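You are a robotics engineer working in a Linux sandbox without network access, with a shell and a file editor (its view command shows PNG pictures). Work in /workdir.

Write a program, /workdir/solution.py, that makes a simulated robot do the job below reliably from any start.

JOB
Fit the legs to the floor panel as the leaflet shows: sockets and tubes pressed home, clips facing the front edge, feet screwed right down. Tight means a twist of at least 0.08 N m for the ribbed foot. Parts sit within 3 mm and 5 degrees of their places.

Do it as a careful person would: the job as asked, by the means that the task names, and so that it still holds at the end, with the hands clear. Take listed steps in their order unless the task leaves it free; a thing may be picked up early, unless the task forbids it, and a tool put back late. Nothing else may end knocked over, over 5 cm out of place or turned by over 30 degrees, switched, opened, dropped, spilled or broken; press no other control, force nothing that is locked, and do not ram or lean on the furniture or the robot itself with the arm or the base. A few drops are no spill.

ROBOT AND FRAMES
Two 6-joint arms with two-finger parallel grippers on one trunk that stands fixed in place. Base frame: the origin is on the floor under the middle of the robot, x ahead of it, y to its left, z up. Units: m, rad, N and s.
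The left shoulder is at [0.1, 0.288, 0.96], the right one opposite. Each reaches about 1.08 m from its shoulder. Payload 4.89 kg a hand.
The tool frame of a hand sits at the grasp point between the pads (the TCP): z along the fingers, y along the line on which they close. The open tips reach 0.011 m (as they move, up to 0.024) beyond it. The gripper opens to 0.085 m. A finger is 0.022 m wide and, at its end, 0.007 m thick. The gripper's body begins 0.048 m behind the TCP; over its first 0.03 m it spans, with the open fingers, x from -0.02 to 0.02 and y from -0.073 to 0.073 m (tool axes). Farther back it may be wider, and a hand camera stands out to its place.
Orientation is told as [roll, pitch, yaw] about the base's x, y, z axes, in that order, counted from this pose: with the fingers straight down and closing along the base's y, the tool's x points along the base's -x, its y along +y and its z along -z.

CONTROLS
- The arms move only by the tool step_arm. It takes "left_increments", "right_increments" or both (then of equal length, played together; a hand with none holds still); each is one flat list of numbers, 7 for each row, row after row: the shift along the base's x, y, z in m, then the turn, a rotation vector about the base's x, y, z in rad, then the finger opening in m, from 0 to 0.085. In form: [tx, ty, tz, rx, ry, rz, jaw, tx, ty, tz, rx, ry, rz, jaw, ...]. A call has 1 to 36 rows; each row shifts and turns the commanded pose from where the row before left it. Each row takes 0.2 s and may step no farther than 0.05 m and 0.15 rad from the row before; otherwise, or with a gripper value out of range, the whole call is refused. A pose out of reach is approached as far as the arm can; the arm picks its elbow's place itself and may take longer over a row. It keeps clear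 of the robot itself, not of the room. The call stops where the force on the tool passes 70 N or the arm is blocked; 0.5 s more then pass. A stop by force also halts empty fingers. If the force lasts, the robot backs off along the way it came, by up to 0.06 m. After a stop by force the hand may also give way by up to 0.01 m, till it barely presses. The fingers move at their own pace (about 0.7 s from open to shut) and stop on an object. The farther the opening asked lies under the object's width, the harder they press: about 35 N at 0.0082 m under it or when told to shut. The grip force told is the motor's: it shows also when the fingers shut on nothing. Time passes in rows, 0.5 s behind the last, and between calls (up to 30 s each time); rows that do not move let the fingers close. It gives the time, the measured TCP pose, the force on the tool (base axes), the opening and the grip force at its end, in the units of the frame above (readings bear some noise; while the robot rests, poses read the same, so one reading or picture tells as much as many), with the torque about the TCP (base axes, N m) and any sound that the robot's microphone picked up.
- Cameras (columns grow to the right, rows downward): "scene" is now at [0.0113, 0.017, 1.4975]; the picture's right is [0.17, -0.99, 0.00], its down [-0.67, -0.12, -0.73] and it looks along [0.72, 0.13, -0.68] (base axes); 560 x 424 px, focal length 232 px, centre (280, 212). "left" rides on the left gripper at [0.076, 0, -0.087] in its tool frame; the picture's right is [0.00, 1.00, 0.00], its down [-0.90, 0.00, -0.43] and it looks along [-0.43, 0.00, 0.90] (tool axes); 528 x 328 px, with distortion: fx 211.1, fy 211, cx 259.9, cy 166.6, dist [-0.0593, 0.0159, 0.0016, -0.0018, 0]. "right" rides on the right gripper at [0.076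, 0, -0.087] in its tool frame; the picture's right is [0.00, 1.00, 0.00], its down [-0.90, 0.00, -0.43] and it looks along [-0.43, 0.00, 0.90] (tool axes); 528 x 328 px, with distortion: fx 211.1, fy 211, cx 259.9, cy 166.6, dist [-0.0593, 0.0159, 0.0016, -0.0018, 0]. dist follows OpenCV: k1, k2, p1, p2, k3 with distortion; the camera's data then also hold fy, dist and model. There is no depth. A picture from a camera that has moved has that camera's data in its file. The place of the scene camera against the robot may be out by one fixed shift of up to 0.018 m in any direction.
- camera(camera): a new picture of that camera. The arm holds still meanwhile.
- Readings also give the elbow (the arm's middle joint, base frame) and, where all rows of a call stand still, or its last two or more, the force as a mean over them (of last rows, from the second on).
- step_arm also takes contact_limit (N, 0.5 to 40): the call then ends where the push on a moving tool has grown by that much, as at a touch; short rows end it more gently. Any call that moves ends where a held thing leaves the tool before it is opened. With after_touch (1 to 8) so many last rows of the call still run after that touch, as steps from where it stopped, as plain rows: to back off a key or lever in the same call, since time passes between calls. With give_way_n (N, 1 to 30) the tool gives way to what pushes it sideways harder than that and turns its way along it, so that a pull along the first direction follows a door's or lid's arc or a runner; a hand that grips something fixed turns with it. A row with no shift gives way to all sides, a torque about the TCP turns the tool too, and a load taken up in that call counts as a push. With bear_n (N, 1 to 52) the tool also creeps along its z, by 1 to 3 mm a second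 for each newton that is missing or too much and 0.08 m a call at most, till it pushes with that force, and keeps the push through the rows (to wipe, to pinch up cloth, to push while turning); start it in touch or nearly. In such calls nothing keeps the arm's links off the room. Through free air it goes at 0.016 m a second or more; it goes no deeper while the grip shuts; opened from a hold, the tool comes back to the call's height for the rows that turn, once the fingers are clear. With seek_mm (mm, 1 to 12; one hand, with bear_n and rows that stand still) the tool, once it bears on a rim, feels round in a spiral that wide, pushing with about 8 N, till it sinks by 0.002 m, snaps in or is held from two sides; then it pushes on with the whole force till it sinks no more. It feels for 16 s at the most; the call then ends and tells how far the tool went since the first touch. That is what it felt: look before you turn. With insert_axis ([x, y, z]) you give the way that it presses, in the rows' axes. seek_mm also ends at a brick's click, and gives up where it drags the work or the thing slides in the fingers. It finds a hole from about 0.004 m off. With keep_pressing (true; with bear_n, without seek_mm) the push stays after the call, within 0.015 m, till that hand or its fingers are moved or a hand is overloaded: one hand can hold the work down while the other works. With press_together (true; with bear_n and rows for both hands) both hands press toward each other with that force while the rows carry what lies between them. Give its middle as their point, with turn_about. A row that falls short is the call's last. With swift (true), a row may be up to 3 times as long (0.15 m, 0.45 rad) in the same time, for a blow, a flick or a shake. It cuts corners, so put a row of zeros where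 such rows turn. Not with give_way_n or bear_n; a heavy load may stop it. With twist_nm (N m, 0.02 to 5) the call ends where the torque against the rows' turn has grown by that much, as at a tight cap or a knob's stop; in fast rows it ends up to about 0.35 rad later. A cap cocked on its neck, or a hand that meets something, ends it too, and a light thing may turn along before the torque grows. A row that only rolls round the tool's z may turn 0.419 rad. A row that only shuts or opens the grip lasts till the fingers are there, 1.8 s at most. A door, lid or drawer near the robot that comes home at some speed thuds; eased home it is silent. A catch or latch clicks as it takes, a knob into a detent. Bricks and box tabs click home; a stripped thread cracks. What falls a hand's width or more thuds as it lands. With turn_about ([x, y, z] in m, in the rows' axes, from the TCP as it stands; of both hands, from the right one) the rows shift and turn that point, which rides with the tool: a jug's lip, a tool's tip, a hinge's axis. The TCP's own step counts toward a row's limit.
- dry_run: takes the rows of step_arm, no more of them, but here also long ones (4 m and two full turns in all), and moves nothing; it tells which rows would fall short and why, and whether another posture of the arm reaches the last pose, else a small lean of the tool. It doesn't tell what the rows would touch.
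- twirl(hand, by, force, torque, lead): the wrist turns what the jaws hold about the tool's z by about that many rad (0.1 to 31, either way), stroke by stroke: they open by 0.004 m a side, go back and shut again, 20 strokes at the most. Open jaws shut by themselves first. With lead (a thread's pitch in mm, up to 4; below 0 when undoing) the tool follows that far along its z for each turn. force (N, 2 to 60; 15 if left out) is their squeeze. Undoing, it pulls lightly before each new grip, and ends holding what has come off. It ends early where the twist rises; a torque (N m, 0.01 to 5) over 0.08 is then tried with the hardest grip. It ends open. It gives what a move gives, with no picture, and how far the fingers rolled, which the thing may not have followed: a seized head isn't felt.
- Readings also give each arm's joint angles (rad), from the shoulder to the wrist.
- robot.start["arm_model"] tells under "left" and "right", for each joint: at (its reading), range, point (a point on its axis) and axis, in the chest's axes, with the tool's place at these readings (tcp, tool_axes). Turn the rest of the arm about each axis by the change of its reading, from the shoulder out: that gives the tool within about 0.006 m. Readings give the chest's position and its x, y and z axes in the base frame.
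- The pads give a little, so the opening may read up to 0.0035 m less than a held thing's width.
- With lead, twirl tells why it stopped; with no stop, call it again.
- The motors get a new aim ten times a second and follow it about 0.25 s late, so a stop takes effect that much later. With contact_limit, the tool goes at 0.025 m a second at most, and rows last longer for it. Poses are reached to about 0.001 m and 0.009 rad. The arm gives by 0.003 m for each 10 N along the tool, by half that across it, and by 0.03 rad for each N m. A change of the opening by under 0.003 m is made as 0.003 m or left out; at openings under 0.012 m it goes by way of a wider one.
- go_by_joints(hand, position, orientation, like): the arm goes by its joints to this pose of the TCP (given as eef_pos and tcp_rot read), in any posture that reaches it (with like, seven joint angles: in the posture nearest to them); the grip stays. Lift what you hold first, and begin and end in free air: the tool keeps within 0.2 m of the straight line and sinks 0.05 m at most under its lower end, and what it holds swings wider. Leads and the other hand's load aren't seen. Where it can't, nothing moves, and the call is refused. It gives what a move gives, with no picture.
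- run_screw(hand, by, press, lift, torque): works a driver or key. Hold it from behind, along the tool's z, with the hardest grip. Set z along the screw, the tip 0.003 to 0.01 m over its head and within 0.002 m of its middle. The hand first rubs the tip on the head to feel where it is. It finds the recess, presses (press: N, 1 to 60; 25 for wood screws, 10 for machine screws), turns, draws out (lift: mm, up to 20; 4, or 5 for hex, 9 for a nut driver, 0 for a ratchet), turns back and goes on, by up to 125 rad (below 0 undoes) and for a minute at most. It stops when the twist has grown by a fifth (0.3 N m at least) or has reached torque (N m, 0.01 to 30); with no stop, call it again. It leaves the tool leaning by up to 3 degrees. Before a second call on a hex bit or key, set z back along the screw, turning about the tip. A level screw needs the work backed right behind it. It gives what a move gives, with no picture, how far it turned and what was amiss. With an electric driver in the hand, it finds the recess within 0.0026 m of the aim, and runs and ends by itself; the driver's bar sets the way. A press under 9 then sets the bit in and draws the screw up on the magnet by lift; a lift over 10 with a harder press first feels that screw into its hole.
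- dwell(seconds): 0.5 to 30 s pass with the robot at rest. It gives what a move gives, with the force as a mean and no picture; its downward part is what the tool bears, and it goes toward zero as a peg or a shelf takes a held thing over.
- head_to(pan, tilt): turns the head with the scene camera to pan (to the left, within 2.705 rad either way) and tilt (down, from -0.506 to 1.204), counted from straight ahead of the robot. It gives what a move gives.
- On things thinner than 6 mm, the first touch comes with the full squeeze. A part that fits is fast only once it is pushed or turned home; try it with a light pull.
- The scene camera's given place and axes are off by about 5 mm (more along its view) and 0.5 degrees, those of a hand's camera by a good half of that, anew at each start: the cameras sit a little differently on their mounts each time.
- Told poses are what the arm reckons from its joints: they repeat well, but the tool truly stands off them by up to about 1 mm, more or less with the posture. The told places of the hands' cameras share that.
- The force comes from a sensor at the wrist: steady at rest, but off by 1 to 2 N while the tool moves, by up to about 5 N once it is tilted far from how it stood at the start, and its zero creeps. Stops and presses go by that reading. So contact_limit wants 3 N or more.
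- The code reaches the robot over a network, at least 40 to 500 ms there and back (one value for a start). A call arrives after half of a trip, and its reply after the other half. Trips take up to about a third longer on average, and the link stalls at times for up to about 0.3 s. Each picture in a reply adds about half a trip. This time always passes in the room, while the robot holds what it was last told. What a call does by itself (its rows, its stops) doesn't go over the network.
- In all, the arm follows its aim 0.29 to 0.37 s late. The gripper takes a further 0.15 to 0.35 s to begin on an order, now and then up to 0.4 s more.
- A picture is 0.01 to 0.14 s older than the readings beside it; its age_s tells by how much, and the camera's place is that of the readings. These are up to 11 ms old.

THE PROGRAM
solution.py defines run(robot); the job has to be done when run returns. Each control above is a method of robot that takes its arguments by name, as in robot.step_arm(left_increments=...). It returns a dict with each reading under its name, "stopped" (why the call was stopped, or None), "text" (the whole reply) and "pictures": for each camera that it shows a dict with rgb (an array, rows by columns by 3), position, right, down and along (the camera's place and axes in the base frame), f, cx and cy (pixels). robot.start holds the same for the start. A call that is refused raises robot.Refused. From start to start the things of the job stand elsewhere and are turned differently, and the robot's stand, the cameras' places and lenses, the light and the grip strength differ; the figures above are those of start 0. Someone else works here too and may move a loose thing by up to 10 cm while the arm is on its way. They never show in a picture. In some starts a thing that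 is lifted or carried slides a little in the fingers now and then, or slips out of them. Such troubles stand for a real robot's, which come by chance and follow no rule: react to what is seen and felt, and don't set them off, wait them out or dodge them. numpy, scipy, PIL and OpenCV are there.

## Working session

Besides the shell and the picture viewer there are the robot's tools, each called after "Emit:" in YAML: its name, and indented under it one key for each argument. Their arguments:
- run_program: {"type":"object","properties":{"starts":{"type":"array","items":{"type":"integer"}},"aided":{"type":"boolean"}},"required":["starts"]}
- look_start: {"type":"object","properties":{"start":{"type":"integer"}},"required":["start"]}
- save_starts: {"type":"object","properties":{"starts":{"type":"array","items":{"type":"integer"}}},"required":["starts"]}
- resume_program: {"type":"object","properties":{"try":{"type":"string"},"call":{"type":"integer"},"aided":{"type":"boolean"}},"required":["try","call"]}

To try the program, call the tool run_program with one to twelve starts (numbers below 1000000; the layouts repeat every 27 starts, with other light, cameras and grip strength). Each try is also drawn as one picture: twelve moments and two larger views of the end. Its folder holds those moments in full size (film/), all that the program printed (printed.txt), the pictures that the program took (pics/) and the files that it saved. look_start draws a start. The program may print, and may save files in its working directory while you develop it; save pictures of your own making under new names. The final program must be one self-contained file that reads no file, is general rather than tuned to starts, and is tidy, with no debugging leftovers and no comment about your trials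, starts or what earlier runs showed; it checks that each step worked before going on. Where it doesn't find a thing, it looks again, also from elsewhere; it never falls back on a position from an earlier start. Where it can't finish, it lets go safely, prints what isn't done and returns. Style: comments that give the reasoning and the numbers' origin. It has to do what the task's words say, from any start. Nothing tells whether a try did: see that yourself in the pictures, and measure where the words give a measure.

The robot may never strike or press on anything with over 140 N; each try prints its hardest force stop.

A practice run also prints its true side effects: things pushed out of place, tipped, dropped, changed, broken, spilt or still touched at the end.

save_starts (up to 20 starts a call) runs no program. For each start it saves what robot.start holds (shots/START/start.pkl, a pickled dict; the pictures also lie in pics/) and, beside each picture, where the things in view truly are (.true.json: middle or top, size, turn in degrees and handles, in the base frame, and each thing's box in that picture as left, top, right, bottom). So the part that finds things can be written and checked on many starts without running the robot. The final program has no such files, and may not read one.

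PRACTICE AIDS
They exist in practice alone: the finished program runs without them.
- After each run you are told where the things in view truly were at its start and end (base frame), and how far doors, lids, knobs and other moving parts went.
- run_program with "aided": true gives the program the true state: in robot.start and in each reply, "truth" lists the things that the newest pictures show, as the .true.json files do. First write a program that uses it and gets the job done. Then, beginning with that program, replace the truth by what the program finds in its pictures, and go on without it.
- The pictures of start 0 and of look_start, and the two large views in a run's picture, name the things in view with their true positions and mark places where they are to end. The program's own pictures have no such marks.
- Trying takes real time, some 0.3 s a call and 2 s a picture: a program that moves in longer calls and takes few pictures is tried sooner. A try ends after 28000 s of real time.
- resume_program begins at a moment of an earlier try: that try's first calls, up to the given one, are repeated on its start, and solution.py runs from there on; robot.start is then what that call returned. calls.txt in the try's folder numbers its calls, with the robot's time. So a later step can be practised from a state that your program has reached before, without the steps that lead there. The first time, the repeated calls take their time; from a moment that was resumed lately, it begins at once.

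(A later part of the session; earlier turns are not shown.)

```bash
cd /workdir; cut -c1-150 runs/024_start2/printed.txt | head -90
```

```text
    545.4 l strokes 0.26 0.67 -1.53 | [0.89   0.0343 0.915 ] h-0.27 l5.8 F[-0.5  0.   0.2] o0.0666
    551.9 l top -0.4 | [0.896  0.0397 0.9346] h0.67 l15.1 F[-0.9  0.4  2.1] o0.0365
    556.5 l left 14.6 sank 1.4 [ 1.7 -1.   2.2] | [0.8899 0.0272 0.9332] h-1.54 l15.5 F[ 0.8 -0.5  3.2] o0.0365
    566.2 l left 13.4 sank 1.2 [ 0.7 -0.3  2.2] | [0.8899 0.0269 0.932 ] h-1.54 l15.4 F[-0.2  0.2  3.2] o0.0368
    575.8 l left 11.7 sank 1.7 [ 0.7 -1.4  3.8] | [0.89   0.0271 0.9303] h-1.53 l15.4 F[-0.2 -0.9  4.8] o0.0365
    585.5 l left 10.5 sank 1.2 [ 0.5 -0.9  3.4] | [0.89   0.027  0.9291] h-1.53 l15.1 F[-0.4 -0.4  4.4] o0.0368
    595.1 l left 8.9 sank 1.6 [ 1.7 -2.   4.8] | [0.8898 0.0266 0.9275] h-1.54 l15.0 F[ 0.8 -1.5  5.8] o0.0368
    604.8 l left 7.7 sank 1.2 [ 0.9 -1.5  3.3] | [0.8897 0.0271 0.9263] h-1.54 l15.3 F[ 0.  -1.   4.3] o0.0365
    614.4 l left 6.4 sank 1.3 [ 0.7 -1.9  3.1] | [0.89   0.0269 0.925 ] h-1.53 l15.2 F[-0.2 -1.4  4.1] o0.0368
    624.1 l left 4.8 sank 1.6 [ 0.6 -1.8  5. ] | [0.89   0.0269 0.9234] h-1.53 l15.4 F[-0.3 -1.3  6. ] o0.0368
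    633.7 l left 3.5 sank 1.3 [ 0.1 -1.6  3. ] | [0.8897 0.027  0.9221] h-1.53 l15.3 F[-0.8 -1.1  4. ] o0.0368
    643.3 l left 2.1 sank 1.4 [ 1.2 -1.8  4.3] | [0.89   0.0269 0.9207] h-1.53 l15.3 F[ 0.3 -1.3  5.3] o0.0368
    653.0 l left 0.7 sank 1.4 [-0.2 -1.7  3.8] | [0.89   0.027  0.9193] h-1.53 l15.3 F[-1.1 -1.2  4.8] o0.0368
    662.6 l left 0.4 sank 0.3 [-0.1 -2.6  3.9] | [0.89   0.0264 0.919 ] h-1.53 l15.5 F[-1.  -2.1  4.9] o0.0368
    672.0 l twist 0.16 | [0.89   0.0351 0.8983] h-0.01 l15.1 F[-0.8 -0.5  1. ] o0.0531
    673.4 l twist 0.17 | [0.89   0.0351 0.8983] h-0.09 l15.1 F[-1.1 -0.2  0.6] o0.0531
    674.6 l twist 1.26 | [0.8897 0.0349 0.8985] h-0.13 l15.1 F[-0.9 -1.6  0.7] o0.0531
    676.0 l sounds [] | [0.8897 0.0349 0.8985] h-0.17 l15.1 F[-0.9  0.   0.2] o0.0678
   CHANGED done 37 0.016 {'name': 'ribbed foot', 'centre': [0.889, 0.035, 0.881], 'yaw': -82.0, 'tilt': 0, 'foot_top_z': [0.857, 0.905]}
   -> [('socket', [0.889, 0.035, 0.778], -77.0, 0), ('tube', [0.889, 0.035, 0.827], -124.0, 0), ('foot', [0.889, 0.035, 0.881], -82.0, 0)]
   CHANGED foot_near 39 0.016 {'name': 'ribbed foot', 'centre': [0.889, 0.035, 0.881], 'yaw': -82.0, 'tilt': 0, 'foot_top_z': [0.857, 0.905]}
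    681.6 l hover | [0.8193 0.4319 0.8397] h0.19 l-0.2 F[-1.6  0.6  0.8] o0.0739
   CHANGED foot_held 45 0.016 {'name': 'ribbed foot', 'centre': [0.889, 0.035, 0.881], 'yaw': -82.0, 'tilt': 0, 'foot_top_z': [0.857, 0.905]}
    691.6 l held [-0.3 -0.  -0.2] tilt 0 dyaw 0.0 | [0.8898 0.3039 0.9791] h0.04 l-0.1 F[-1.1  1.   0.5] o0.0528
    694.9 l miss [-0.5 -0.2  0.2] | [0.8902 0.3054 0.9237] h0.04 l-0.0 F[-1.1  0.9  0.5] o0.0528
    697.8 l touch 0.4 mm high | [0.8903 0.3054 0.9163] h0.04 l-0.1 F[-0.7  0.8  0.7] o0.0528
    699.2 l strokes 0.00 2.86 -2.79 | [0.8903 0.3055 0.9163] h0.04 l-0.1 F[-1.   0.6  0.8] o0.0666
    709.8 l top -0.2 | [0.8905 0.3052 0.9323] h2.86 l-0.0 F[-0.7  0.6  1.9] o0.0368
    715.0 l left 12.6 sank 3.4 [0.6 0.3 3.7] | [0.8904 0.3054 0.9289] h-2.80 l-0.2 F[-0.2  0.6  4.4] o0.0368
    725.8 l left 8.8 sank 3.8 [-0.2  0.7  3.7] | [0.8902 0.305  0.9251] h-2.79 l-0.1 F[-1.   1.   4.4] o0.0368
    736.7 l left 5.3 sank 3.5 [-0.4  0.4  2.9] | [0.8907 0.3053 0.9216] h-2.79 l-0.1 F[-1.2  0.7  3.6] o0.0368
    747.6 l left 1.7 sank 3.6 [-1.1  0.7  3.1] | [0.8909 0.3049 0.918 ] h-2.79 l-0.0 F[-1.9  1.   3.8] o0.0368
    758.5 l left 0.0 sank 1.7 [2.6 0.4 5.3] | [0.8909 0.3049 0.9163] h-2.79 l-0.1 F[1.8 0.7 6. ] o0.0368
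    773.6 l twist 0.62 | [0.8904 0.3051 0.8984] h0.47 l-0.0 F[-0.8 -0.2  2.6] o0.0531
    775.1 l sounds [] | [0.8903 0.3048 0.8983] h0.45 l-0.0 F[-0.4  0.4  0.4] o0.0678
   CHANGED done 75 0.016 {'name': 'ribbed foot', 'centre': [0.889, 0.035, 0.881], 'yaw': -82.0, 'tilt': 0, 'foot_top_z': [0.857, 0.905]}
   -> [('socket', [0.89, 0.305, 0.778], -101.0, 0), ('tube', [0.89, 0.305, 0.827], -128.0, 0), ('foot', [0.89, 0.305, 0.881], -99.0, 0)]
   CHANGED foot_near 78 0.016 {'name': 'ribbed foot', 'centre': [0.889, 0.035, 0.881], 'yaw': -82.0, 'tilt': 0, 'foot_top_z': [0.857, 0.905]}
    785.5 r hover | [ 0.8202 -0.1874  0.8405] h0.12 l-0.2 F[1.  0.2 0. ] o0.0742
   CHANGED foot_held 84 0.016 {'name': 'ribbed foot', 'centre': [0.889, 0.035, 0.881], 'yaw': -82.0, 'tilt': 0, 'foot_top_z': [0.857, 0.905]}
    796.2 r held [0.3 0.4 0.1] tilt 0 dyaw 0.0 | [0.7497 0.0361 0.9805] h0.41 l-0.0 F[ 1.4 -1.  -1.2] o0.0538
    799.5 r miss [0.6 0.5 0.7] | [0.7494 0.0349 0.9239] h0.41 l-0.0 F[ 1.1  0.2 -0.4] o0.0538
    802.3 r touch 0.9 mm high | [0.7493 0.0349 0.9175] h0.41 l-0.1 F[ 1.1 -0.7 -1. ] o0.0538
    803.7 r strokes 0.00 3.23 -2.42 | [0.7493 0.0349 0.9174] h0.41 l-0.1 F[ 1.3 -0.8 -0.9] o0.0659
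    814.1 r top -0.3 | [0.7503 0.0349 0.9322] h3.24 l0.1 F[ 1.  -0.5  1.2] o0.0358
    819.4 r left 12.5 sank 3.5 [-1.2 -0.3  3.1] | [0.7499 0.0355 0.9287] h-2.42 l-0.1 F[ 0.4 -0.1  1.8] o0.0358
    830.2 r left 9.0 sank 3.5 [-0.4 -0.5  4.1] | [0.7499 0.0353 0.9252] h-2.42 l-0.0 F[ 1.2 -0.3  2.8] o0.0358
    841.0 r left 5.5 sank 3.5 [-0.8  0.4  4.9] | [0.7496 0.0355 0.9217] h-2.42 l-0.1 F[0.8 0.6 3.6] o0.0365
    851.9 r left 2.1 sank 3.4 [-1.5  0.3  3.2] | [0.7499 0.0351 0.9183] h-2.42 l0.1 F[0.1 0.5 1.9] o0.0358
    862.7 r left -0.0 sank 2.1 [-0.5 -0.1  3.9] | [0.7503 0.0353 0.9162] h-2.42 l-0.0 F[1.1 0.1 2.6] o0.0358
    873.6 r left -0.2 sank 0.2 [-0.4 -0.3  3.6] | [0.75   0.0356 0.916 ] h-2.42 l-0.0 F[ 1.2 -0.1  2.3] o0.0358
    886.8 r twist 0.64 | [0.7492 0.0353 0.8979] h0.85 l0.1 F[-0.3 -0.4 -0.1] o0.0531
    888.2 r sounds [] | [0.7503 0.0354 0.898 ] h0.83 l0.1 F[ 1.6  0.  -0.4] o0.0675
   CHANGED done 114 0.016 {'name': 'ribbed foot', 'centre': [0.889, 0.035, 0.881], 'yaw': -82.0, 'tilt': 0, 'foot_top_z': [0.857, 0.905]}
   -> [('clip', [0.743, 0.036, 0.81], -89.0, 0), ('socket', [0.75, 0.035, 0.778], -76.0, 0), ('tube', [0.75, 0.036, 0.827], -79.0, 0), ('foot', [0.75,
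   CHANGED foot_near 117 0.016 {'name': 'ribbed foot', 'centre': [0.889, 0.035, 0.881], 'yaw': -82.0, 'tilt': 0, 'foot_top_z': [0.857, 0.905]}
    898.3 l hover | [0.82   0.5263 0.8401] h0.32 l-0.0 F[-0.5  0.1  0.6] o0.0739
   CHANGED foot_held 123 0.016 {'name': 'ribbed foot', 'centre': [0.889, 0.035, 0.881], 'yaw': -82.0, 'tilt': 0, 'foot_top_z': [0.857, 0.905]}
    909.1 l held [-0.2  0.3  0.2] tilt 0 dyaw 0.0 | [0.7502 0.3046 0.9794] h0.00 l-0.2 F[-0.8  0.6  0. ] o0.0538
    912.3 l miss [0.4 0.2 0.1] | [0.7496 0.3045 0.9235] h0.01 l0.1 F[-0.6  0.2  0.5] o0.0538
    915.4 l touch -0.5 mm high | [0.7499 0.3047 0.9151] h0.01 l0.1 F[0.1 0.9 0.5] o0.0538
    916.8 l strokes 0.00 2.83 -2.82 | [0.7499 0.3046 0.9151] h0.01 l0.1 F[-0.4  0.6  0.7] o0.0659
    927.3 l top -0.1 | [0.7503 0.3055 0.9324] h2.84 l-0.2 F[-0.9  0.7  1.2] o0.0358
    932.5 l left 12.3 sank 3.7 [ 0.4 -0.1  4.1] | [0.75   0.3057 0.9287] h-2.82 l-0.1 F[-0.5  0.4  4.7] o0.0365
    943.3 l left 8.9 sank 3.4 [ 0.7 -0.4  3.9] | [0.7501 0.3046 0.9253] h-2.81 l-0.1 F[-0.2  0.1  4.5] o0.0358
    954.5 l left 5.2 sank 3.7 [ 0.  -0.4  4.2] | [0.7501 0.3048 0.9216] h-2.81 l-0.1 F[-0.9  0.1  4.8] o0.0365
    965.3 l left 1.4 sank 3.8 [ 0.5 -0.3  3.8] | [0.7502 0.3048 0.9178] h-2.82 l-0.1 F[-0.4  0.2  4.4] o0.0365
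    976.1 l left -0.2 sank 1.6 [ 0.8 -0.4  2.9] | [0.75   0.3047 0.9162] h-2.82 l-0.1 F[-0.1  0.1  3.5] o0.0365
    990.5 l twist 0.15 | [0.7502 0.3051 0.898 ] h0.43 l0.2 F[-0.3  0.   0.4] o0.0538
    991.7 l twist 0.87 | [0.7503 0.3051 0.898 ] h0.38 l0.2 F[ 0.1 -0.1  0.5] o0.0538
    993.3 l sounds [] | [0.7503 0.3051 0.898 ] h0.35 l0.2 F[-0.6  0.6  0.3] o0.0678
   CHANGED done 153 0.016 {'name': 'ribbed foot', 'centre': [0.889, 0.035, 0.881], 'yaw': -82.0, 'tilt': 0, 'foot_top_z': [0.857, 0.905]}
   -> [('clip', [0.744, 0.306, 0.81], -88.0, 0), ('socket', [0.75, 0.305, 0.778], -108.0, 0), ('tube', [0.75, 0.305, 0.827], -106.0, 0), ('foot', [0.7
```

```bash
cd /workdir && ls && ls src runs && cat mk_aided.sh && wc -l src/*.py && cat src/10_parts.py
```

```text
aided1.py
body.py
fake.py
geo.py
lib0.py
mk_aided.sh
mont.py
pics
runs
shots
solution.py
src
start0
truths.py
runs:
002_start1
004_start1
005_start1
006_start1
007_start1
008_start1
009_start1
010_start1
011_start1
012_start1
013_start1
014_start1
015_start1
016_start1
017_start2
018_start2
019_start2
020_start2
021_start2
022_start2
023_start2
024_start2

src:
10_parts.py
20_arm.py
50_job.py
90_debug.py
95_truth.py
exp1.py
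exp2.py
exp3.py
exp4.py
exp5.py
exp_base.py
cd /workdir && cat src/10_parts.py src/20_arm.py src/50_job.py src/90_debug.py src/95_truth.py > solution.py && python3 -c "import solution"
  146 src/10_parts.py
  195 src/20_arm.py
  343 src/50_job.py
   27 src/90_debug.py
   77 src/95_truth.py
   34 src/exp1.py
   29 src/exp2.py
   51 src/exp3.py
   25 src/exp4.py
    5 src/exp5.py
   32 src/exp_base.py
  964 total
"""Fit four legs to the floor panel: sockets, then tubes, then two clips, then feet.

All lengths are in metres and all angles in radians.
"""
from collections import namedtuple

import cv2
import numpy as np
from scipy.optimize import least_squares, linear_sum_assignment
from scipy.spatial.transform import Rotation

UP = np.array([0.0, 0.0, 1.0])
DEG = np.pi / 180


class Trouble(Exception):
    """A step did not come out as it should."""


def wrap(angle):
    return (angle + np.pi) % (2 * np.pi) - np.pi


def unit(v):
    return v / np.linalg.norm(v, axis=-1, keepdims=True)


def level(heading):
    """The level unit vector with this heading."""
    return np.array([np.cos(heading), np.sin(heading), 0.0])


def heading_of(v):
    return np.arctan2(v[1], v[0])


def turn(vector):
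    return Rotation.from_rotvec(vector).as_matrix()


def gap_xy(a, b):
    return np.hypot(a[0] - b[0], a[1] - b[1])


# ---------------------------------------------------------------- the kit

# A part's frame has its origin in the middle of its upper rim and z along its axis.
#   steps: (radius, lower z, upper z) of its round sections, the gripped one first
#   bore:  radius of the opening in its upper end
#   pinch: how far under the rim the pads take it
#   stock: height of the rim over the panel's face while it waits on the board
#   home:  that height once it is fitted
#   mouth: height of the opening (or tube end) that its lower end has to find
Kind = namedtuple("Kind", "name steps bore pinch stock home mouth")
SOCKET = Kind("socket", ((0.021, -0.022, 0), (0.029, -0.026, -0.022), (0.00675, -0.037, -0.026)),
              0.017, 0.0085, 0.020, 0.026, 0.0)
TUBE = Kind("tube", ((0.016, -0.105, 0),), 0.013, 0.019, 0.087, 0.109, 0.026)
CLIP = Kind("clip", ((0.0208, -0.018, 0),), 0.017, -0.0035, 0.0, 0.044, 0.109)
FOOT = Kind("foot", ((0.027, -0.012, 0), (0.018, -0.026, -0.012), (0.0115, -0.048, -0.026)),
            0.0, 0.007, 0.032, 0.135, 0.109)
KINDS = (SOCKET, TUBE, CLIP, FOOT)
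PLATE = np.array([[0.031, -0.022, -0.018], [0.035, 0.022, 0.010]])  # box on a clip's +x side
PITCH = 0.004           # the foot's thread: four turns from the first bite to right down
THREAD = 4 * PITCH

# The panel's frame has its origin in the middle of its face, with the front edge toward -x.
PANEL = np.array([[-0.115, -0.182, -0.018], [0.115, 0.182, 0.0]])
HOLES = np.array([[0.07, -0.135, 0], [0.07, 0.135, 0], [-0.07, -0.135, 0], [-0.07, 0.135, 0]])
HOLE_RADIUS = 0.0075
BOARD = np.array([[-0.150, -0.42, -0.030], [0.140, 0.42, -0.018]])  # what the kit lies on


def box_distance(points, box):
    out = np.maximum(box[0] - points, points - box[1])
    return np.linalg.norm(np.maximum(out, 0), axis=-1) + np.minimum(out.max(axis=-1), 0)


def round_distance(points, radius, low, high):
    across = np.hypot(points[..., 0], points[..., 1]) - radius
    along = np.maximum(low - points[..., 2], points[..., 2] - high)
    return (np.hypot(np.maximum(across, 0), np.maximum(along, 0))
            + np.minimum(np.maximum(across, along), 0))


def ring(radius, z, count):
    a = np.arange(count) * 2 * np.pi / count
    return np.stack([radius * np.cos(a), radius * np.sin(a), np.full(count, float(z))], axis=1)


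class Body:
    """A rigid thing with an origin and axes (columns) in the base frame."""

    def __init__(self, origin, axes=None):
        self.origin = np.array(origin, float)
        self.axes = np.eye(3) if axes is None else axes

    def to_base(self, points):
        return self.origin + np.asarray(points) @ self.axes.T

    def to_own(self, points):
        return (np.asarray(points) - self.origin) @ self.axes

    @property
    def heading(self):
        return heading_of(self.axes[:, 0])

    @property
    def tilt(self):
        return np.arccos(np.clip(self.axes[2, 2], -1, 1))


class Part(Body):
    def __init__(self, kind, origin, axes=None):
        super().__init__(origin, axes)
        self.kind = kind

    @property
    def length(self):
        return -self.kind.steps[-1][1]

    @property
    def width(self):
        return 2 * self.kind.steps[0][0]

    @property
    def lower_end(self):
        return self.to_base([0, 0, -self.length])

    @property
    def middle(self):
        return self.to_base([0, 0, -self.length / 2])

    def distance(self, points):
        own = self.to_own(points)
        gaps = [round_distance(own, *step) for step in self.kind.steps]
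        if self.kind is CLIP:
            gaps.append(box_distance(own, PLATE))
        return np.min(gaps, axis=0)

    def skin(self):
        """Points on its surface, in the base frame."""
        points = [ring(radius, z, 12) for radius, low, high in self.kind.steps
                  for z in np.linspace(low, high, 2 + int((high - low) / 0.025))]
        if self.kind is CLIP:
            points.append([[PLATE[1, 0], y, z] for y in (PLATE[0, 1], 0, PLATE[1, 1]) for z in PLATE[:, 2]])
        return self.to_base(np.concatenate(points))
```

```bash
cd /workdir && cat src/20_arm.py
```

```text
# ---------------------------------------------------------------- the arms

FINGERS_DOWN = np.diag([-1.0, 1.0, -1.0])
PINCH = 0.012       # the pads take a part this far beyond the TCP, half way to the fingertips
REACH_SPARE = 0.013  # keeps the elbow bent by 20 degrees or more, where it still tracks well
ROLL_RANGE = 2.85   # of the last joint's 2.97


class Pose(namedtuple("Pose", "point heading lean")):
    """A hand's pose: where its pinch point is, its heading, and how far its fingers lean forward.

    The lean is about the line on which the jaws close, so the pads always stand upright and a
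    leaning hand can hold an upright part. It is what gives the reach for the far places.
    """

    @property
    def axes(self):
        return Rotation.from_euler("xyz", [0, -self.lean, self.heading]).as_matrix() @ FINGERS_DOWN

    @property
    def tool(self):
        axes = self.axes
        return Body(self.point - PINCH * axes[:, 2], axes)

    def shifted(self, shift):
        return self._replace(point=self.point + shift)

    def at_height(self, z):
        return self.shifted(UP * (z - self.point[2]))

    def toward(self, other, share):
        return Pose(*(a + share * (b - a) for a, b in zip(self, other)))


def tip_reach(jaw):
    """How far the fingertips stand beyond the TCP: they swing back as they open."""
    return np.interp(jaw, [0.032, 0.042, 0.054, 0.085], [0.024, 0.0228, 0.0206, 0.011])


def hand_skin(jaw):
    """Points on the outside of the fingers, the gripper and its camera, in the tool frame."""
    half, tip = jaw / 2, tip_reach(jaw)
    corners = [(0.011, half, tip), (0.011, half + 0.007, tip), (0.011, half + 0.009, tip - 0.012),
               (0.011, half + 0.013, tip - 0.025), (0.011, half + 0.020, tip - 0.037),
               (0.014, half + 0.029, tip - 0.050)]
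    corners += [(0.02, y, z) for y in (0, 0.025, 0.05, 0.073) for z in (-0.048, -0.078)]
    points = [(i * x, j * y, z) for x, y, z in corners for i in (-1, 0, 1) for j in (-1, 1)]
    points += [(x, y, z) for x, z in ((0.056, -0.094), (0.076, -0.085), (0.098, -0.074), (0.108, -0.1))
               for y in (-0.025, 0, 0.025)]
    return np.concatenate([points, ring(0.042, -0.09, 10), ring(0.045, -0.13, 10)])


class Arm:
    def __init__(self, robot, side):
        self.robot, self.side = robot, side
        self.reading = robot.start
        self.jaw = min(self.opening, 0.085)
        self.sounds = []
        self.load = None    # the held part, in the tool frame

        model = robot.start["arm_model"][side]
        point, axis = np.array(model["point"]), np.array(model["axis"])
        self.base = np.array(robot.start["chest position"]) + point[0]
        self.span = sum(np.linalg.norm(np.cross(point[j] - point[i], axis[1])) for i, j in ((1, 3), (3, 4)))
        wrist = point[5] + axis[5] * ((point[6] - point[5]) @ axis[5])
        self.wrist_aside = (wrist - point[0]) @ axis[1]
        self.wrist_ahead = np.linalg.norm(wrist - point[5])
        self.hand_length = np.linalg.norm(model["tcp"] - wrist)

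    # ---- readings

    @property
    def opening(self):
        return self.reading[self.side + "_opening"]

    @property
    def force(self):
        return np.array(self.reading[self.side + "_force"])

    @property
    def twist(self):
        return self.reading[self.side + "_moment"][2]

    @property
    def tool(self):
        axes = Rotation.from_euler("xyz", self.reading[self.side + "_tcp_rot"]).as_matrix() @ FINGERS_DOWN
        return Body(self.reading[self.side + "_eef_pos"], axes)

    @property
    def pose(self):
        tool = self.tool
        _, pitch, yaw = self.reading[self.side + "_tcp_rot"]
        bearing = self.bearing(tool)
        return Pose(tool.to_base([0, 0, PINCH]), bearing + wrap(yaw - bearing), -pitch)

    def held(self, pose=None):
        """The held part in the base frame, now or with the hand at that pose."""
        tool = self.tool if pose is None else pose.tool
        return Part(self.load.kind, tool.to_base(self.load.origin), tool.axes @ self.load.axes)

    def hold(self, part):
        tool = self.tool
        self.load = Part(part.kind, tool.to_own(part.origin), tool.axes.T @ part.axes)

    # ---- reach

    def bearing(self, tool):
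        """The heading of the plane in which the arm's two long links swing."""
        wrist = tool.to_base([0, 0, -self.hand_length]) - self.base
        return heading_of(wrist) - np.arcsin(self.wrist_aside / max(np.hypot(*wrist[:2]), 0.2))

    def reaches(self, pose, spare=REACH_SPARE):
        tool = pose.tool
        bearing = self.bearing(tool)
        ahead = unit(np.cross(tool.axes[:, 2], level(bearing + np.pi / 2)))
        end = tool.to_base([0, 0, -self.hand_length]) - self.wrist_ahead * ahead - self.base
        return (np.hypot(end @ level(bearing), end[2]) < self.span - spare
                and abs(pose.heading - bearing) < ROLL_RANGE)

    def outward(self, point):
        """The heading in which a lean gives the most reach at this point."""
        return heading_of(point - self.base)

    # ---- moves

    def run_rows(self, rows, **options):
        """Play the rows. Returns why they were stopped, or None."""
        for first in range(0, len(rows), 36):
            flat = [float(v) for row in rows[first:first + 36] for v in row]
            self.reading = self.robot.step_arm(**{self.side + "_increments": flat}, **options)
            self.jaw = flat[-1]
            self.sounds += [s for s in str(self.reading.get("heard", "")).replace(",", " ").split()]
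            if self.reading["stopped"]:
                return self.reading["stopped"]
        return None

    def rows_through(self, poses, jaw=None, step=0.04, swing=0.13):
        jaw = self.jaw if jaw is None else jaw
        rows, start, last = [], self.pose, self.tool
        for goal in poses:
            count = int(max(np.linalg.norm(goal.point - start.point) / step,
                            np.hypot(goal.heading - start.heading, goal.lean - start.lean) / swing)) + 1
            for i in range(count):
                tool = start.toward(goal, (i + 1) / count).tool
                rows.append([*(tool.origin - last.origin),
                             *Rotation.from_matrix(tool.axes @ last.axes.T).as_rotvec(), jaw])
                last = tool
            start = goal
        return rows

    def go(self, *poses, jaw=None, step=0.04, within=0.002):
        """Move through free air, and make sure of having arrived."""
        for _ in range(4):
            stop = self.run_rows(self.rows_through(poses, jaw, step))
            if stop:
                raise Trouble("the %s arm was stopped: %s" % (self.side, stop))
            poses = poses[-1:]
            miss = np.linalg.norm(self.pose.point - poses[0].point)
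            if miss < within:
                return
        if miss > 0.003:
            raise Trouble("the %s arm fell %.0f mm short" % (self.side, 1000 * miss))

    def feel_to(self, pose, limit=4.0):
        """Move slowly to the pose, or to the first touch. Returns whether it touched."""
        stop = self.run_rows(self.rows_through([pose], step=0.004), contact_limit=limit)
        if stop and "as much as was asked" not in stop:
            raise Trouble("the %s arm was stopped: %s" % (self.side, stop))
        return bool(stop)

    def set_jaws(self, jaw):
        self.run_rows([[0] * 6 + [jaw]])

    def nudge(self, shift):
        """Shift the commanded pose, then rest for three rows, which gives the force as a mean."""
        self.run_rows([[*shift, 0, 0, 0, self.jaw]] + [[0] * 6 + [self.jaw]] * 3)

    def weigh(self):
        """The force sensor's zero in the present pose."""
        self.nudge(np.zeros(3))
        return self.force

    def bear(self, push, zero):
        """Bring the force on the tool toward a push straight down with no side load.

        The arm gives by 0.3 mm a newton along the tool and half that across it; the fingers add
        about half as much again. Returns the shift that was commanded.
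        """
        axes = self.tool.axes
        give = axes @ np.diag([0.0002, 0.0002, 0.00045]) @ axes.T
        shift = give @ (self.force - zero - push * UP)
        self.nudge(shift)
        return shift
```

```bash
cd /workdir && cat src/50_job.py
```

```text
# ---------------------------------------------------------------- the job

LEANS = DEG * np.array([0, 6, 10, 14, 18, 22, 26, 30])
CLEAR = 0.012       # kept between the moving hand and anything else


class Leg:
    def __init__(self, hole):
        self.hole = hole
        self.parts = {}
        self.tight = False
        self.front = hole[0] < 0
        self.name = "%s %s" % ("front" if self.front else "rear", "left" if hole[1] > 0 else "right")


class Job:
    def __init__(self, robot):
        self.robot = robot
        self.arms = [Arm(robot, "left"), Arm(robot, "right")]
        self.legs = [Leg(hole) for hole in HOLES]
        self.panel = None
        self.loose = []
        self.pegs = []

    # ---- room to move

    def seat(self, leg, height):
        return self.panel.to_base(leg.hole + UP * height)

    def fitted(self):
        return [part for leg in self.legs for part in leg.parts.values()]

    def clearance(self, points, but=()):
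        own = self.panel.to_own(points)
        gaps = [box_distance(own, PANEL).min(), box_distance(own, BOARD).min(), own[:, 2].min() - BOARD[0, 2]]
        gaps += [round_distance(points - peg, 0.0125, -0.03, 0).min() for peg in self.pegs]
        gaps += [part.distance(points).min() for part in self.loose + self.fitted() if part not in but]
        return min(gaps)

    def route(self, arm, goal, jaw):
        """Up, across and down, at the lowest height at which the hand and its load pass everything."""
        start, skin = arm.pose, hand_skin(max(jaw, arm.opening) if arm.load is None else arm.opening)
        if arm.load is not None:
            skin = np.concatenate([skin, arm.load.skin()])
        if gap_xy(start.point, goal.point) < 0.01 and abs(start.heading - goal.heading) < 0.1:
            return [goal]
        for z in max(start.point[2], goal.point[2]) + np.arange(0, 0.25, 0.01):
            a, b = start.at_height(z), goal.at_height(z)
            way = [self.within_reach(arm, a.toward(b, share)) for share in np.linspace(0, 1, 25)]
            points = np.concatenate([pose.tool.to_base(skin) for pose in way])
            if self.clearance(points) > CLEAR:
                break
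        return way[::6] + [goal]

    @staticmethod
    def within_reach(arm, pose):
        """The pose, drawn in toward the arm's base as far as need be."""
        for _ in range(50):
            if arm.reaches(pose, spare=0.006):
                break
            pose = pose.shifted(-0.004 * level(arm.outward(pose.point)))
        return pose

    def travel(self, arm, goal, jaw=None, within=0.002):
        jaw = arm.jaw if jaw is None else jaw
        self.make_way_for(arm)
        arm.go(*self.route(arm, goal, jaw), jaw=jaw, within=within)

    def park(self, arm):
        """Rest the hand in front of its own shoulder, short of the bench and well above it."""
        rest = Pose(arm.base + [0.46, 0.12 * np.sign(arm.base[1]), 0.08], 0.0, 0.0)
        if np.linalg.norm(arm.pose.point - rest.point) > 0.02:
            arm.go(*([rest] if self.panel is None else self.route(arm, rest, arm.jaw)), within=0.01)

    def make_way_for(self, arm):
        for other in self.arms:
            if other is not arm:
                self.park(other)

    # ---- choosing a grip

    @staticmethod
    def open_for(part):
        return part.width + (0.012 if part.kind is CLIP else 0.02)

    def stances(self, arm, point, lean, rise, jaw, but, headings):
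        """A cost for each heading in which the hand can come down on the point; inf where it can't."""
        skin, costs = hand_skin(jaw), []
        for heading in headings:
            pose = Pose(point, heading, lean)
            if not (arm.reaches(pose) and arm.reaches(pose.shifted(UP * rise), spare=0.007)):
                costs.append(np.inf)
                continue
            points = pose.tool.to_base(skin)
            raised = points[points[:, 2] > point[2] - 0.003]
            room = min(self.clearance(raised, but), self.clearance(points + UP * 0.003, but) + 0.004)
            costs.append(np.inf if room < 0.003 else
                         100 * max(0.0, CLEAR - room) + 0.1 * abs(heading - arm.bearing(pose.tool)))
        return np.array(costs)

    def plan(self, part, leg):
        """The arm and the hand's poses for taking the part and for putting it in its place."""
        kind, jaw = part.kind, self.open_for(part)
        source = part.to_base([0, 0, -kind.pinch])
        target = self.seat(leg, (kind.home + 0.01 * (kind is CLIP) + THREAD * (kind is FOOT)) - kind.pinch)
        over = kind.mouth + part.length + 0.015 - kind.home - THREAD * (kind is FOOT)
        but = [part] + list(leg.parts.values())
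        best = (np.inf, None)
        for arm in self.arms:
            for lean in LEANS:
                extra = 4 * lean
                if extra > best[0]:
                    break
                if kind is CLIP:
                    # The fingers go on the ring's sides, clear of the plate, from either end.
                    askew = np.tile(DEG * np.arange(-30, 31, 10), 5)
                    takes = part.heading + np.repeat(np.pi * np.arange(-2, 3), 7) + askew
                    turns = wrap(self.panel.heading + np.pi - part.heading) + 2 * np.pi * np.arange(-1, 2)
                    take = self.stances(arm, source, lean, 0.05, jaw, [part], takes) + 0.5 * abs(askew)
                    pairs = [(take[i] + self.stances(arm, target, lean, over, jaw, but, [takes[i] + by])[0],
                              takes[i], takes[i] + by) for i in np.flatnonzero(np.isfinite(take)) for by in turns]
                else:
                    takes, puts = (arm.outward(p) + DEG * np.arange(-90, 91, 10) for p in (source, target))
                    take = self.stances(arm, source, lean, 0.05, jaw, [part], takes)
                    put = self.stances(arm, target, lean, over, jaw, but, puts)
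                    pairs = [(take.min() + put.min(), takes[take.argmin()], puts[put.argmin()])]
                for cost, a, b in pairs:
                    cost += extra + gap_xy(source, arm.base)
                    if cost < best[0]:
                        best = (cost, (arm, Pose(source, a, lean), Pose(target, b, lean)))
        if best[1] is None:
            raise Trouble("no arm can take the %s to the %s hole" % (kind.name, leg.name))
        return best[1]

    # ---- taking a part

    def fetch(self, part, leg):
        jaw = self.open_for(part)
        for _ in range(4):
            arm, take, put = self.plan(part, leg)
            self.travel(arm, take.shifted(UP * 0.045), jaw)
            if self.look_at_loose(arm, part) < 0.004:
                break
            if part.tilt > 10 * DEG:
                raise Trouble("the %s is not upright" % part.kind.name)
        take = take._replace(point=part.to_base([0, 0, -part.kind.pinch]))
        arm.go(take.shifted(UP * 0.03), within=0.0008)
        if arm.feel_to(take, limit=6):
            arm.go(take.shifted(UP * 0.045))
            raise Trouble("the fingers met something on the way down to the %s" % part.kind.name)
        arm.set_jaws(0)
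        if abs(arm.opening - part.width) > 0.003:
            arm.set_jaws(jaw)
            arm.go(take.shifted(UP * 0.045))
            raise Trouble("the jaws missed the %s" % part.kind.name)
        arm.hold(part)
        self.loose.remove(part)
        arm.go(arm.pose.shifted(UP * 0.035), step=0.012)
        return arm, put

    def lower_end_at(self, arm, pose, point):
        """That pose, shifted so that the lower end of the held part is at the point."""
        return pose.shifted(point - arm.held(pose).lower_end)

    def bring_over(self, arm, leg, put):
        kind = arm.load.kind
        self.travel(arm, self.within_reach(arm, self.lower_end_at(arm, put, self.seat(leg, kind.mouth + 0.06))))
        self.look_at_held(arm, leg)
        if kind is CLIP:
            put = put._replace(heading=put.heading + wrap(self.panel.heading + np.pi - arm.held(put).heading))
        goal = self.seat(leg, kind.mouth + 0.004)
        arm.go(self.lower_end_at(arm, put, goal + UP * 0.004), step=0.02)
        arm.nudge(goal - arm.held().lower_end)
        log(arm, "miss %s" % (1000 * (goal - arm.held().lower_end)).round(1))

    def height_of(self, part):
        return part.origin[2] - self.panel.origin[2]

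    def let_go(self, arm, jaw):
        arm.set_jaws(jaw)
        arm.load = None

    def press(self, arm, zero):
        """Press straight down, harder and harder, till it snaps. Sockets take 19 N and tubes 15 N."""
        arm.sounds.clear()
        pushed = np.zeros(3)
        for push in (8, 16, 22, 26, 30, 35):
            pushed += arm.bear(push, zero)
            if "snap" in arm.sounds:
                break
        snapped = "snap" in arm.sounds
        arm.nudge(-pushed)
        return snapped

    def touch_top(self, arm, leg, height, pose):
        """Set the fingertips on the top of the leg. Returns its height and the sensor's zero."""
        jaw = 0.022
        edge = np.array([0.011 * np.sign(pose.lean), 0, tip_reach(jaw)])
        pose = pose.shifted(self.seat(leg, height) - pose.tool.to_base(edge))
        arm.go(arm.pose.at_height(max(arm.pose.point[2], pose.point[2] + 0.012)))
        arm.go(pose.shifted(UP * 0.008), jaw=jaw, within=0.0008)
        zero = arm.weigh()
        if not arm.feel_to(pose.shifted(-UP * 0.008)):
            raise Trouble("the fingertips found nothing on the %s leg" % leg.name)
        return arm.tool.to_base(edge)[2] - self.panel.origin[2], zero

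    def fit(self, part, leg):
        kind = part.kind
        arm, put = self.fetch(part, leg)
        self.bring_over(arm, leg, put)
        zero = arm.weigh()
        rest = kind.home + {"clip": 0.0095, "foot": THREAD + 0.002}.get(kind.name, 0)
        beyond = 0 if kind in (CLIP, FOOT) else 0.004
        arm.sounds.clear()
        arm.feel_to(arm.pose.shifted(UP * (rest - beyond - self.height_of(arm.held()))))
        high = self.height_of(arm.held()) - rest
        log(arm, "touch %.1f mm high" % (1000 * high))
        if kind is SOCKET:
            log(arm, "snapped %s" % self.press(arm, zero))
        leg.parts[kind.name] = Part(kind, self.seat(leg, kind.home), arm.held().axes)
        self.let_go(arm, part.width + 0.012)
        if kind is TUBE:
            height, zero = self.touch_top(arm, leg, kind.home, arm.pose._replace(lean=put.lean))
            log(arm, "top %.1f" % (1000 * (height - kind.home)))
            log(arm, "snapped %s" % self.press(arm, zero))
        if kind is FOOT:
            self.screw_down(arm, leg)
        top = max(p.origin[2] for p in leg.parts.values())
        arm.go(self.within_reach(arm, arm.pose.at_height(top + 0.04)))
        self.look_at_leg(arm, leg)

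    def stroke_range(self, arm, point):
        """The least lean that leaves a good stroke, and the headings between which it runs."""
        best = (0, 0, 0)
        for lean in DEG * np.array([0, 10, 15, 20, 25]):
            middle = arm.outward(point)
            ends = []
            for way in (0.05, -0.05):
                heading = middle
                while (arm.reaches(Pose(point, heading + way, lean), spare=0.009)
                       and (lean == 0 or abs(heading - middle) < 1.3)):
                    heading += way
                ends.append(heading)
            if ends[0] - ends[1] > best[1] - best[2]:
                best = (lean, *ends)
            if best[1] - best[2] > 2.1:
                break
        return best

    def run_down(self, arm, leg):
        """Spin the foot down with the fingertips resting lightly on its top."""
        jaw, push = 0.036, 3.5
        top = self.seat(leg, FOOT.home + THREAD)
        lean, first, last = self.stroke_range(arm, top + UP * 0.02)
        log(arm, "strokes %.2f %.2f %.2f" % (lean, first, last))
        edge = np.array([0.011 * np.sign(lean), 0, tip_reach(jaw)])

        def tips_at(z, heading):
            pose = Pose(np.zeros(3), heading, lean)
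            return pose.shifted(np.append(top[:2], z) - pose.tool.to_base(edge))

        def sweep(start, end, z, sink):
            count = int(abs(end - start) / (0.14 if lean else 0.3)) + 1
            tools = [tips_at(z - sink * t, start + (end - start) * t).tool for t in np.linspace(0, 1, count + 1)]
            return [[*(b.origin - a.origin), 0, 0, (end - start) / count, jaw] for a, b in zip(tools, tools[1:])]

        arm.go(self.within_reach(arm, arm.pose.at_height(top[2] + 0.025)))
        arm.go(tips_at(top[2] + 0.006, first), jaw=jaw, within=0.0007)
        zero = arm.weigh()
        if not arm.feel_to(tips_at(top[2] - 0.006, first), limit=3):
            raise Trouble("the fingertips found no foot on the %s leg" % leg.name)
        z = arm.tool.to_base(edge)[2]
        home = z - THREAD
        log(arm, "top %.1f" % (1000 * (z - top[2])))
        full = PITCH * (first - last) / (2 * np.pi)
        rows = []
        for _ in range(int(THREAD / full) + 6):
            down = 0.0005 * (push - (arm.force - zero)[2])
            sink = np.clip(z - home, 0, full)
            arm.run_rows(rows + [[0, 0, -down, 0, 0, 0, jaw]] + sweep(first, last, z, sink) + [[0] * 6 + [jaw]] * 2)
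            before, z = z, arm.tool.to_base(edge)[2]
            log(arm, "left %.1f sank %.1f %s" % (1000 * (z - home), 1000 * (before - z), (arm.force - zero).round(1)))
            if before - home < 0.5 * full:
                break
            rows = ([[0, 0, 0.006, 0, 0, 0, jaw], [0] * 6 + [jaw]] + sweep(last, first, z, 0)
                    + [[0] * 6 + [jaw]] + [[0, 0, -0.003, 0, 0, 0, jaw]] * 2)
        arm.nudge(UP * 0.008)
        return lean, (first + last) / 2

    def tighten(self, arm, leg, lean, middle):
        jaw = 2 * FOOT.steps[0][0] + 0.014
        start = Pose(self.seat(leg, FOOT.home - FOOT.pinch), middle + 0.5, lean)
        arm.go(start.shifted(UP * 0.028), jaw=jaw)
        for _ in range(6):
            arm.go(start, jaw=jaw, within=0.0006)
            no_twist = arm.twist
            arm.set_jaws(0)
            for _ in range(10):
                arm.run_rows([[0, 0, 0, 0, 0, -0.04, 0]] * 2)
                log(arm, "twist %.2f" % (arm.twist - no_twist))
                if arm.twist - no_twist > 0.2:
                    leg.tight = True
                    break
            arm.set_jaws(jaw)
            if leg.tight:
                break

    def screw_down(self, arm, leg):
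        self.tighten(arm, leg, *self.run_down(arm, leg))
        log(arm, "sounds %s" % arm.sounds)

    def run(self):
        for arm in self.arms:
            self.park(arm)
        self.survey()
        for kind in KINDS:
            before = {"tube": "socket", "clip": "tube", "foot": "tube"}.get(kind.name)
            for leg in self.legs:
                if kind is CLIP and not leg.front or before and before not in leg.parts:
                    continue
                for _ in range(2):
                    try:
                        part = self.choose(kind, leg)
                        print(kind.name, leg.name)
                        self.fit(part, leg)
                        break
                    except Trouble as trouble:
                        print("TROUBLE", trouble)
                        self.recover()
        self.finish()

    def choose(self, kind, leg):
        parts = [p for p in self.loose if p.kind is kind and p.tilt < 10 * DEG]
        parts = [p for p in parts if self.panel.to_own(p.origin)[1] * leg.hole[1] > 0]
        if not parts:
            raise Trouble("no %s for the %s leg" % (kind.name, leg.name))
        return min(parts, key=lambda p: gap_xy(p.origin, self.seat(leg, 0)))


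def run(robot):
    Job(robot).run()
```

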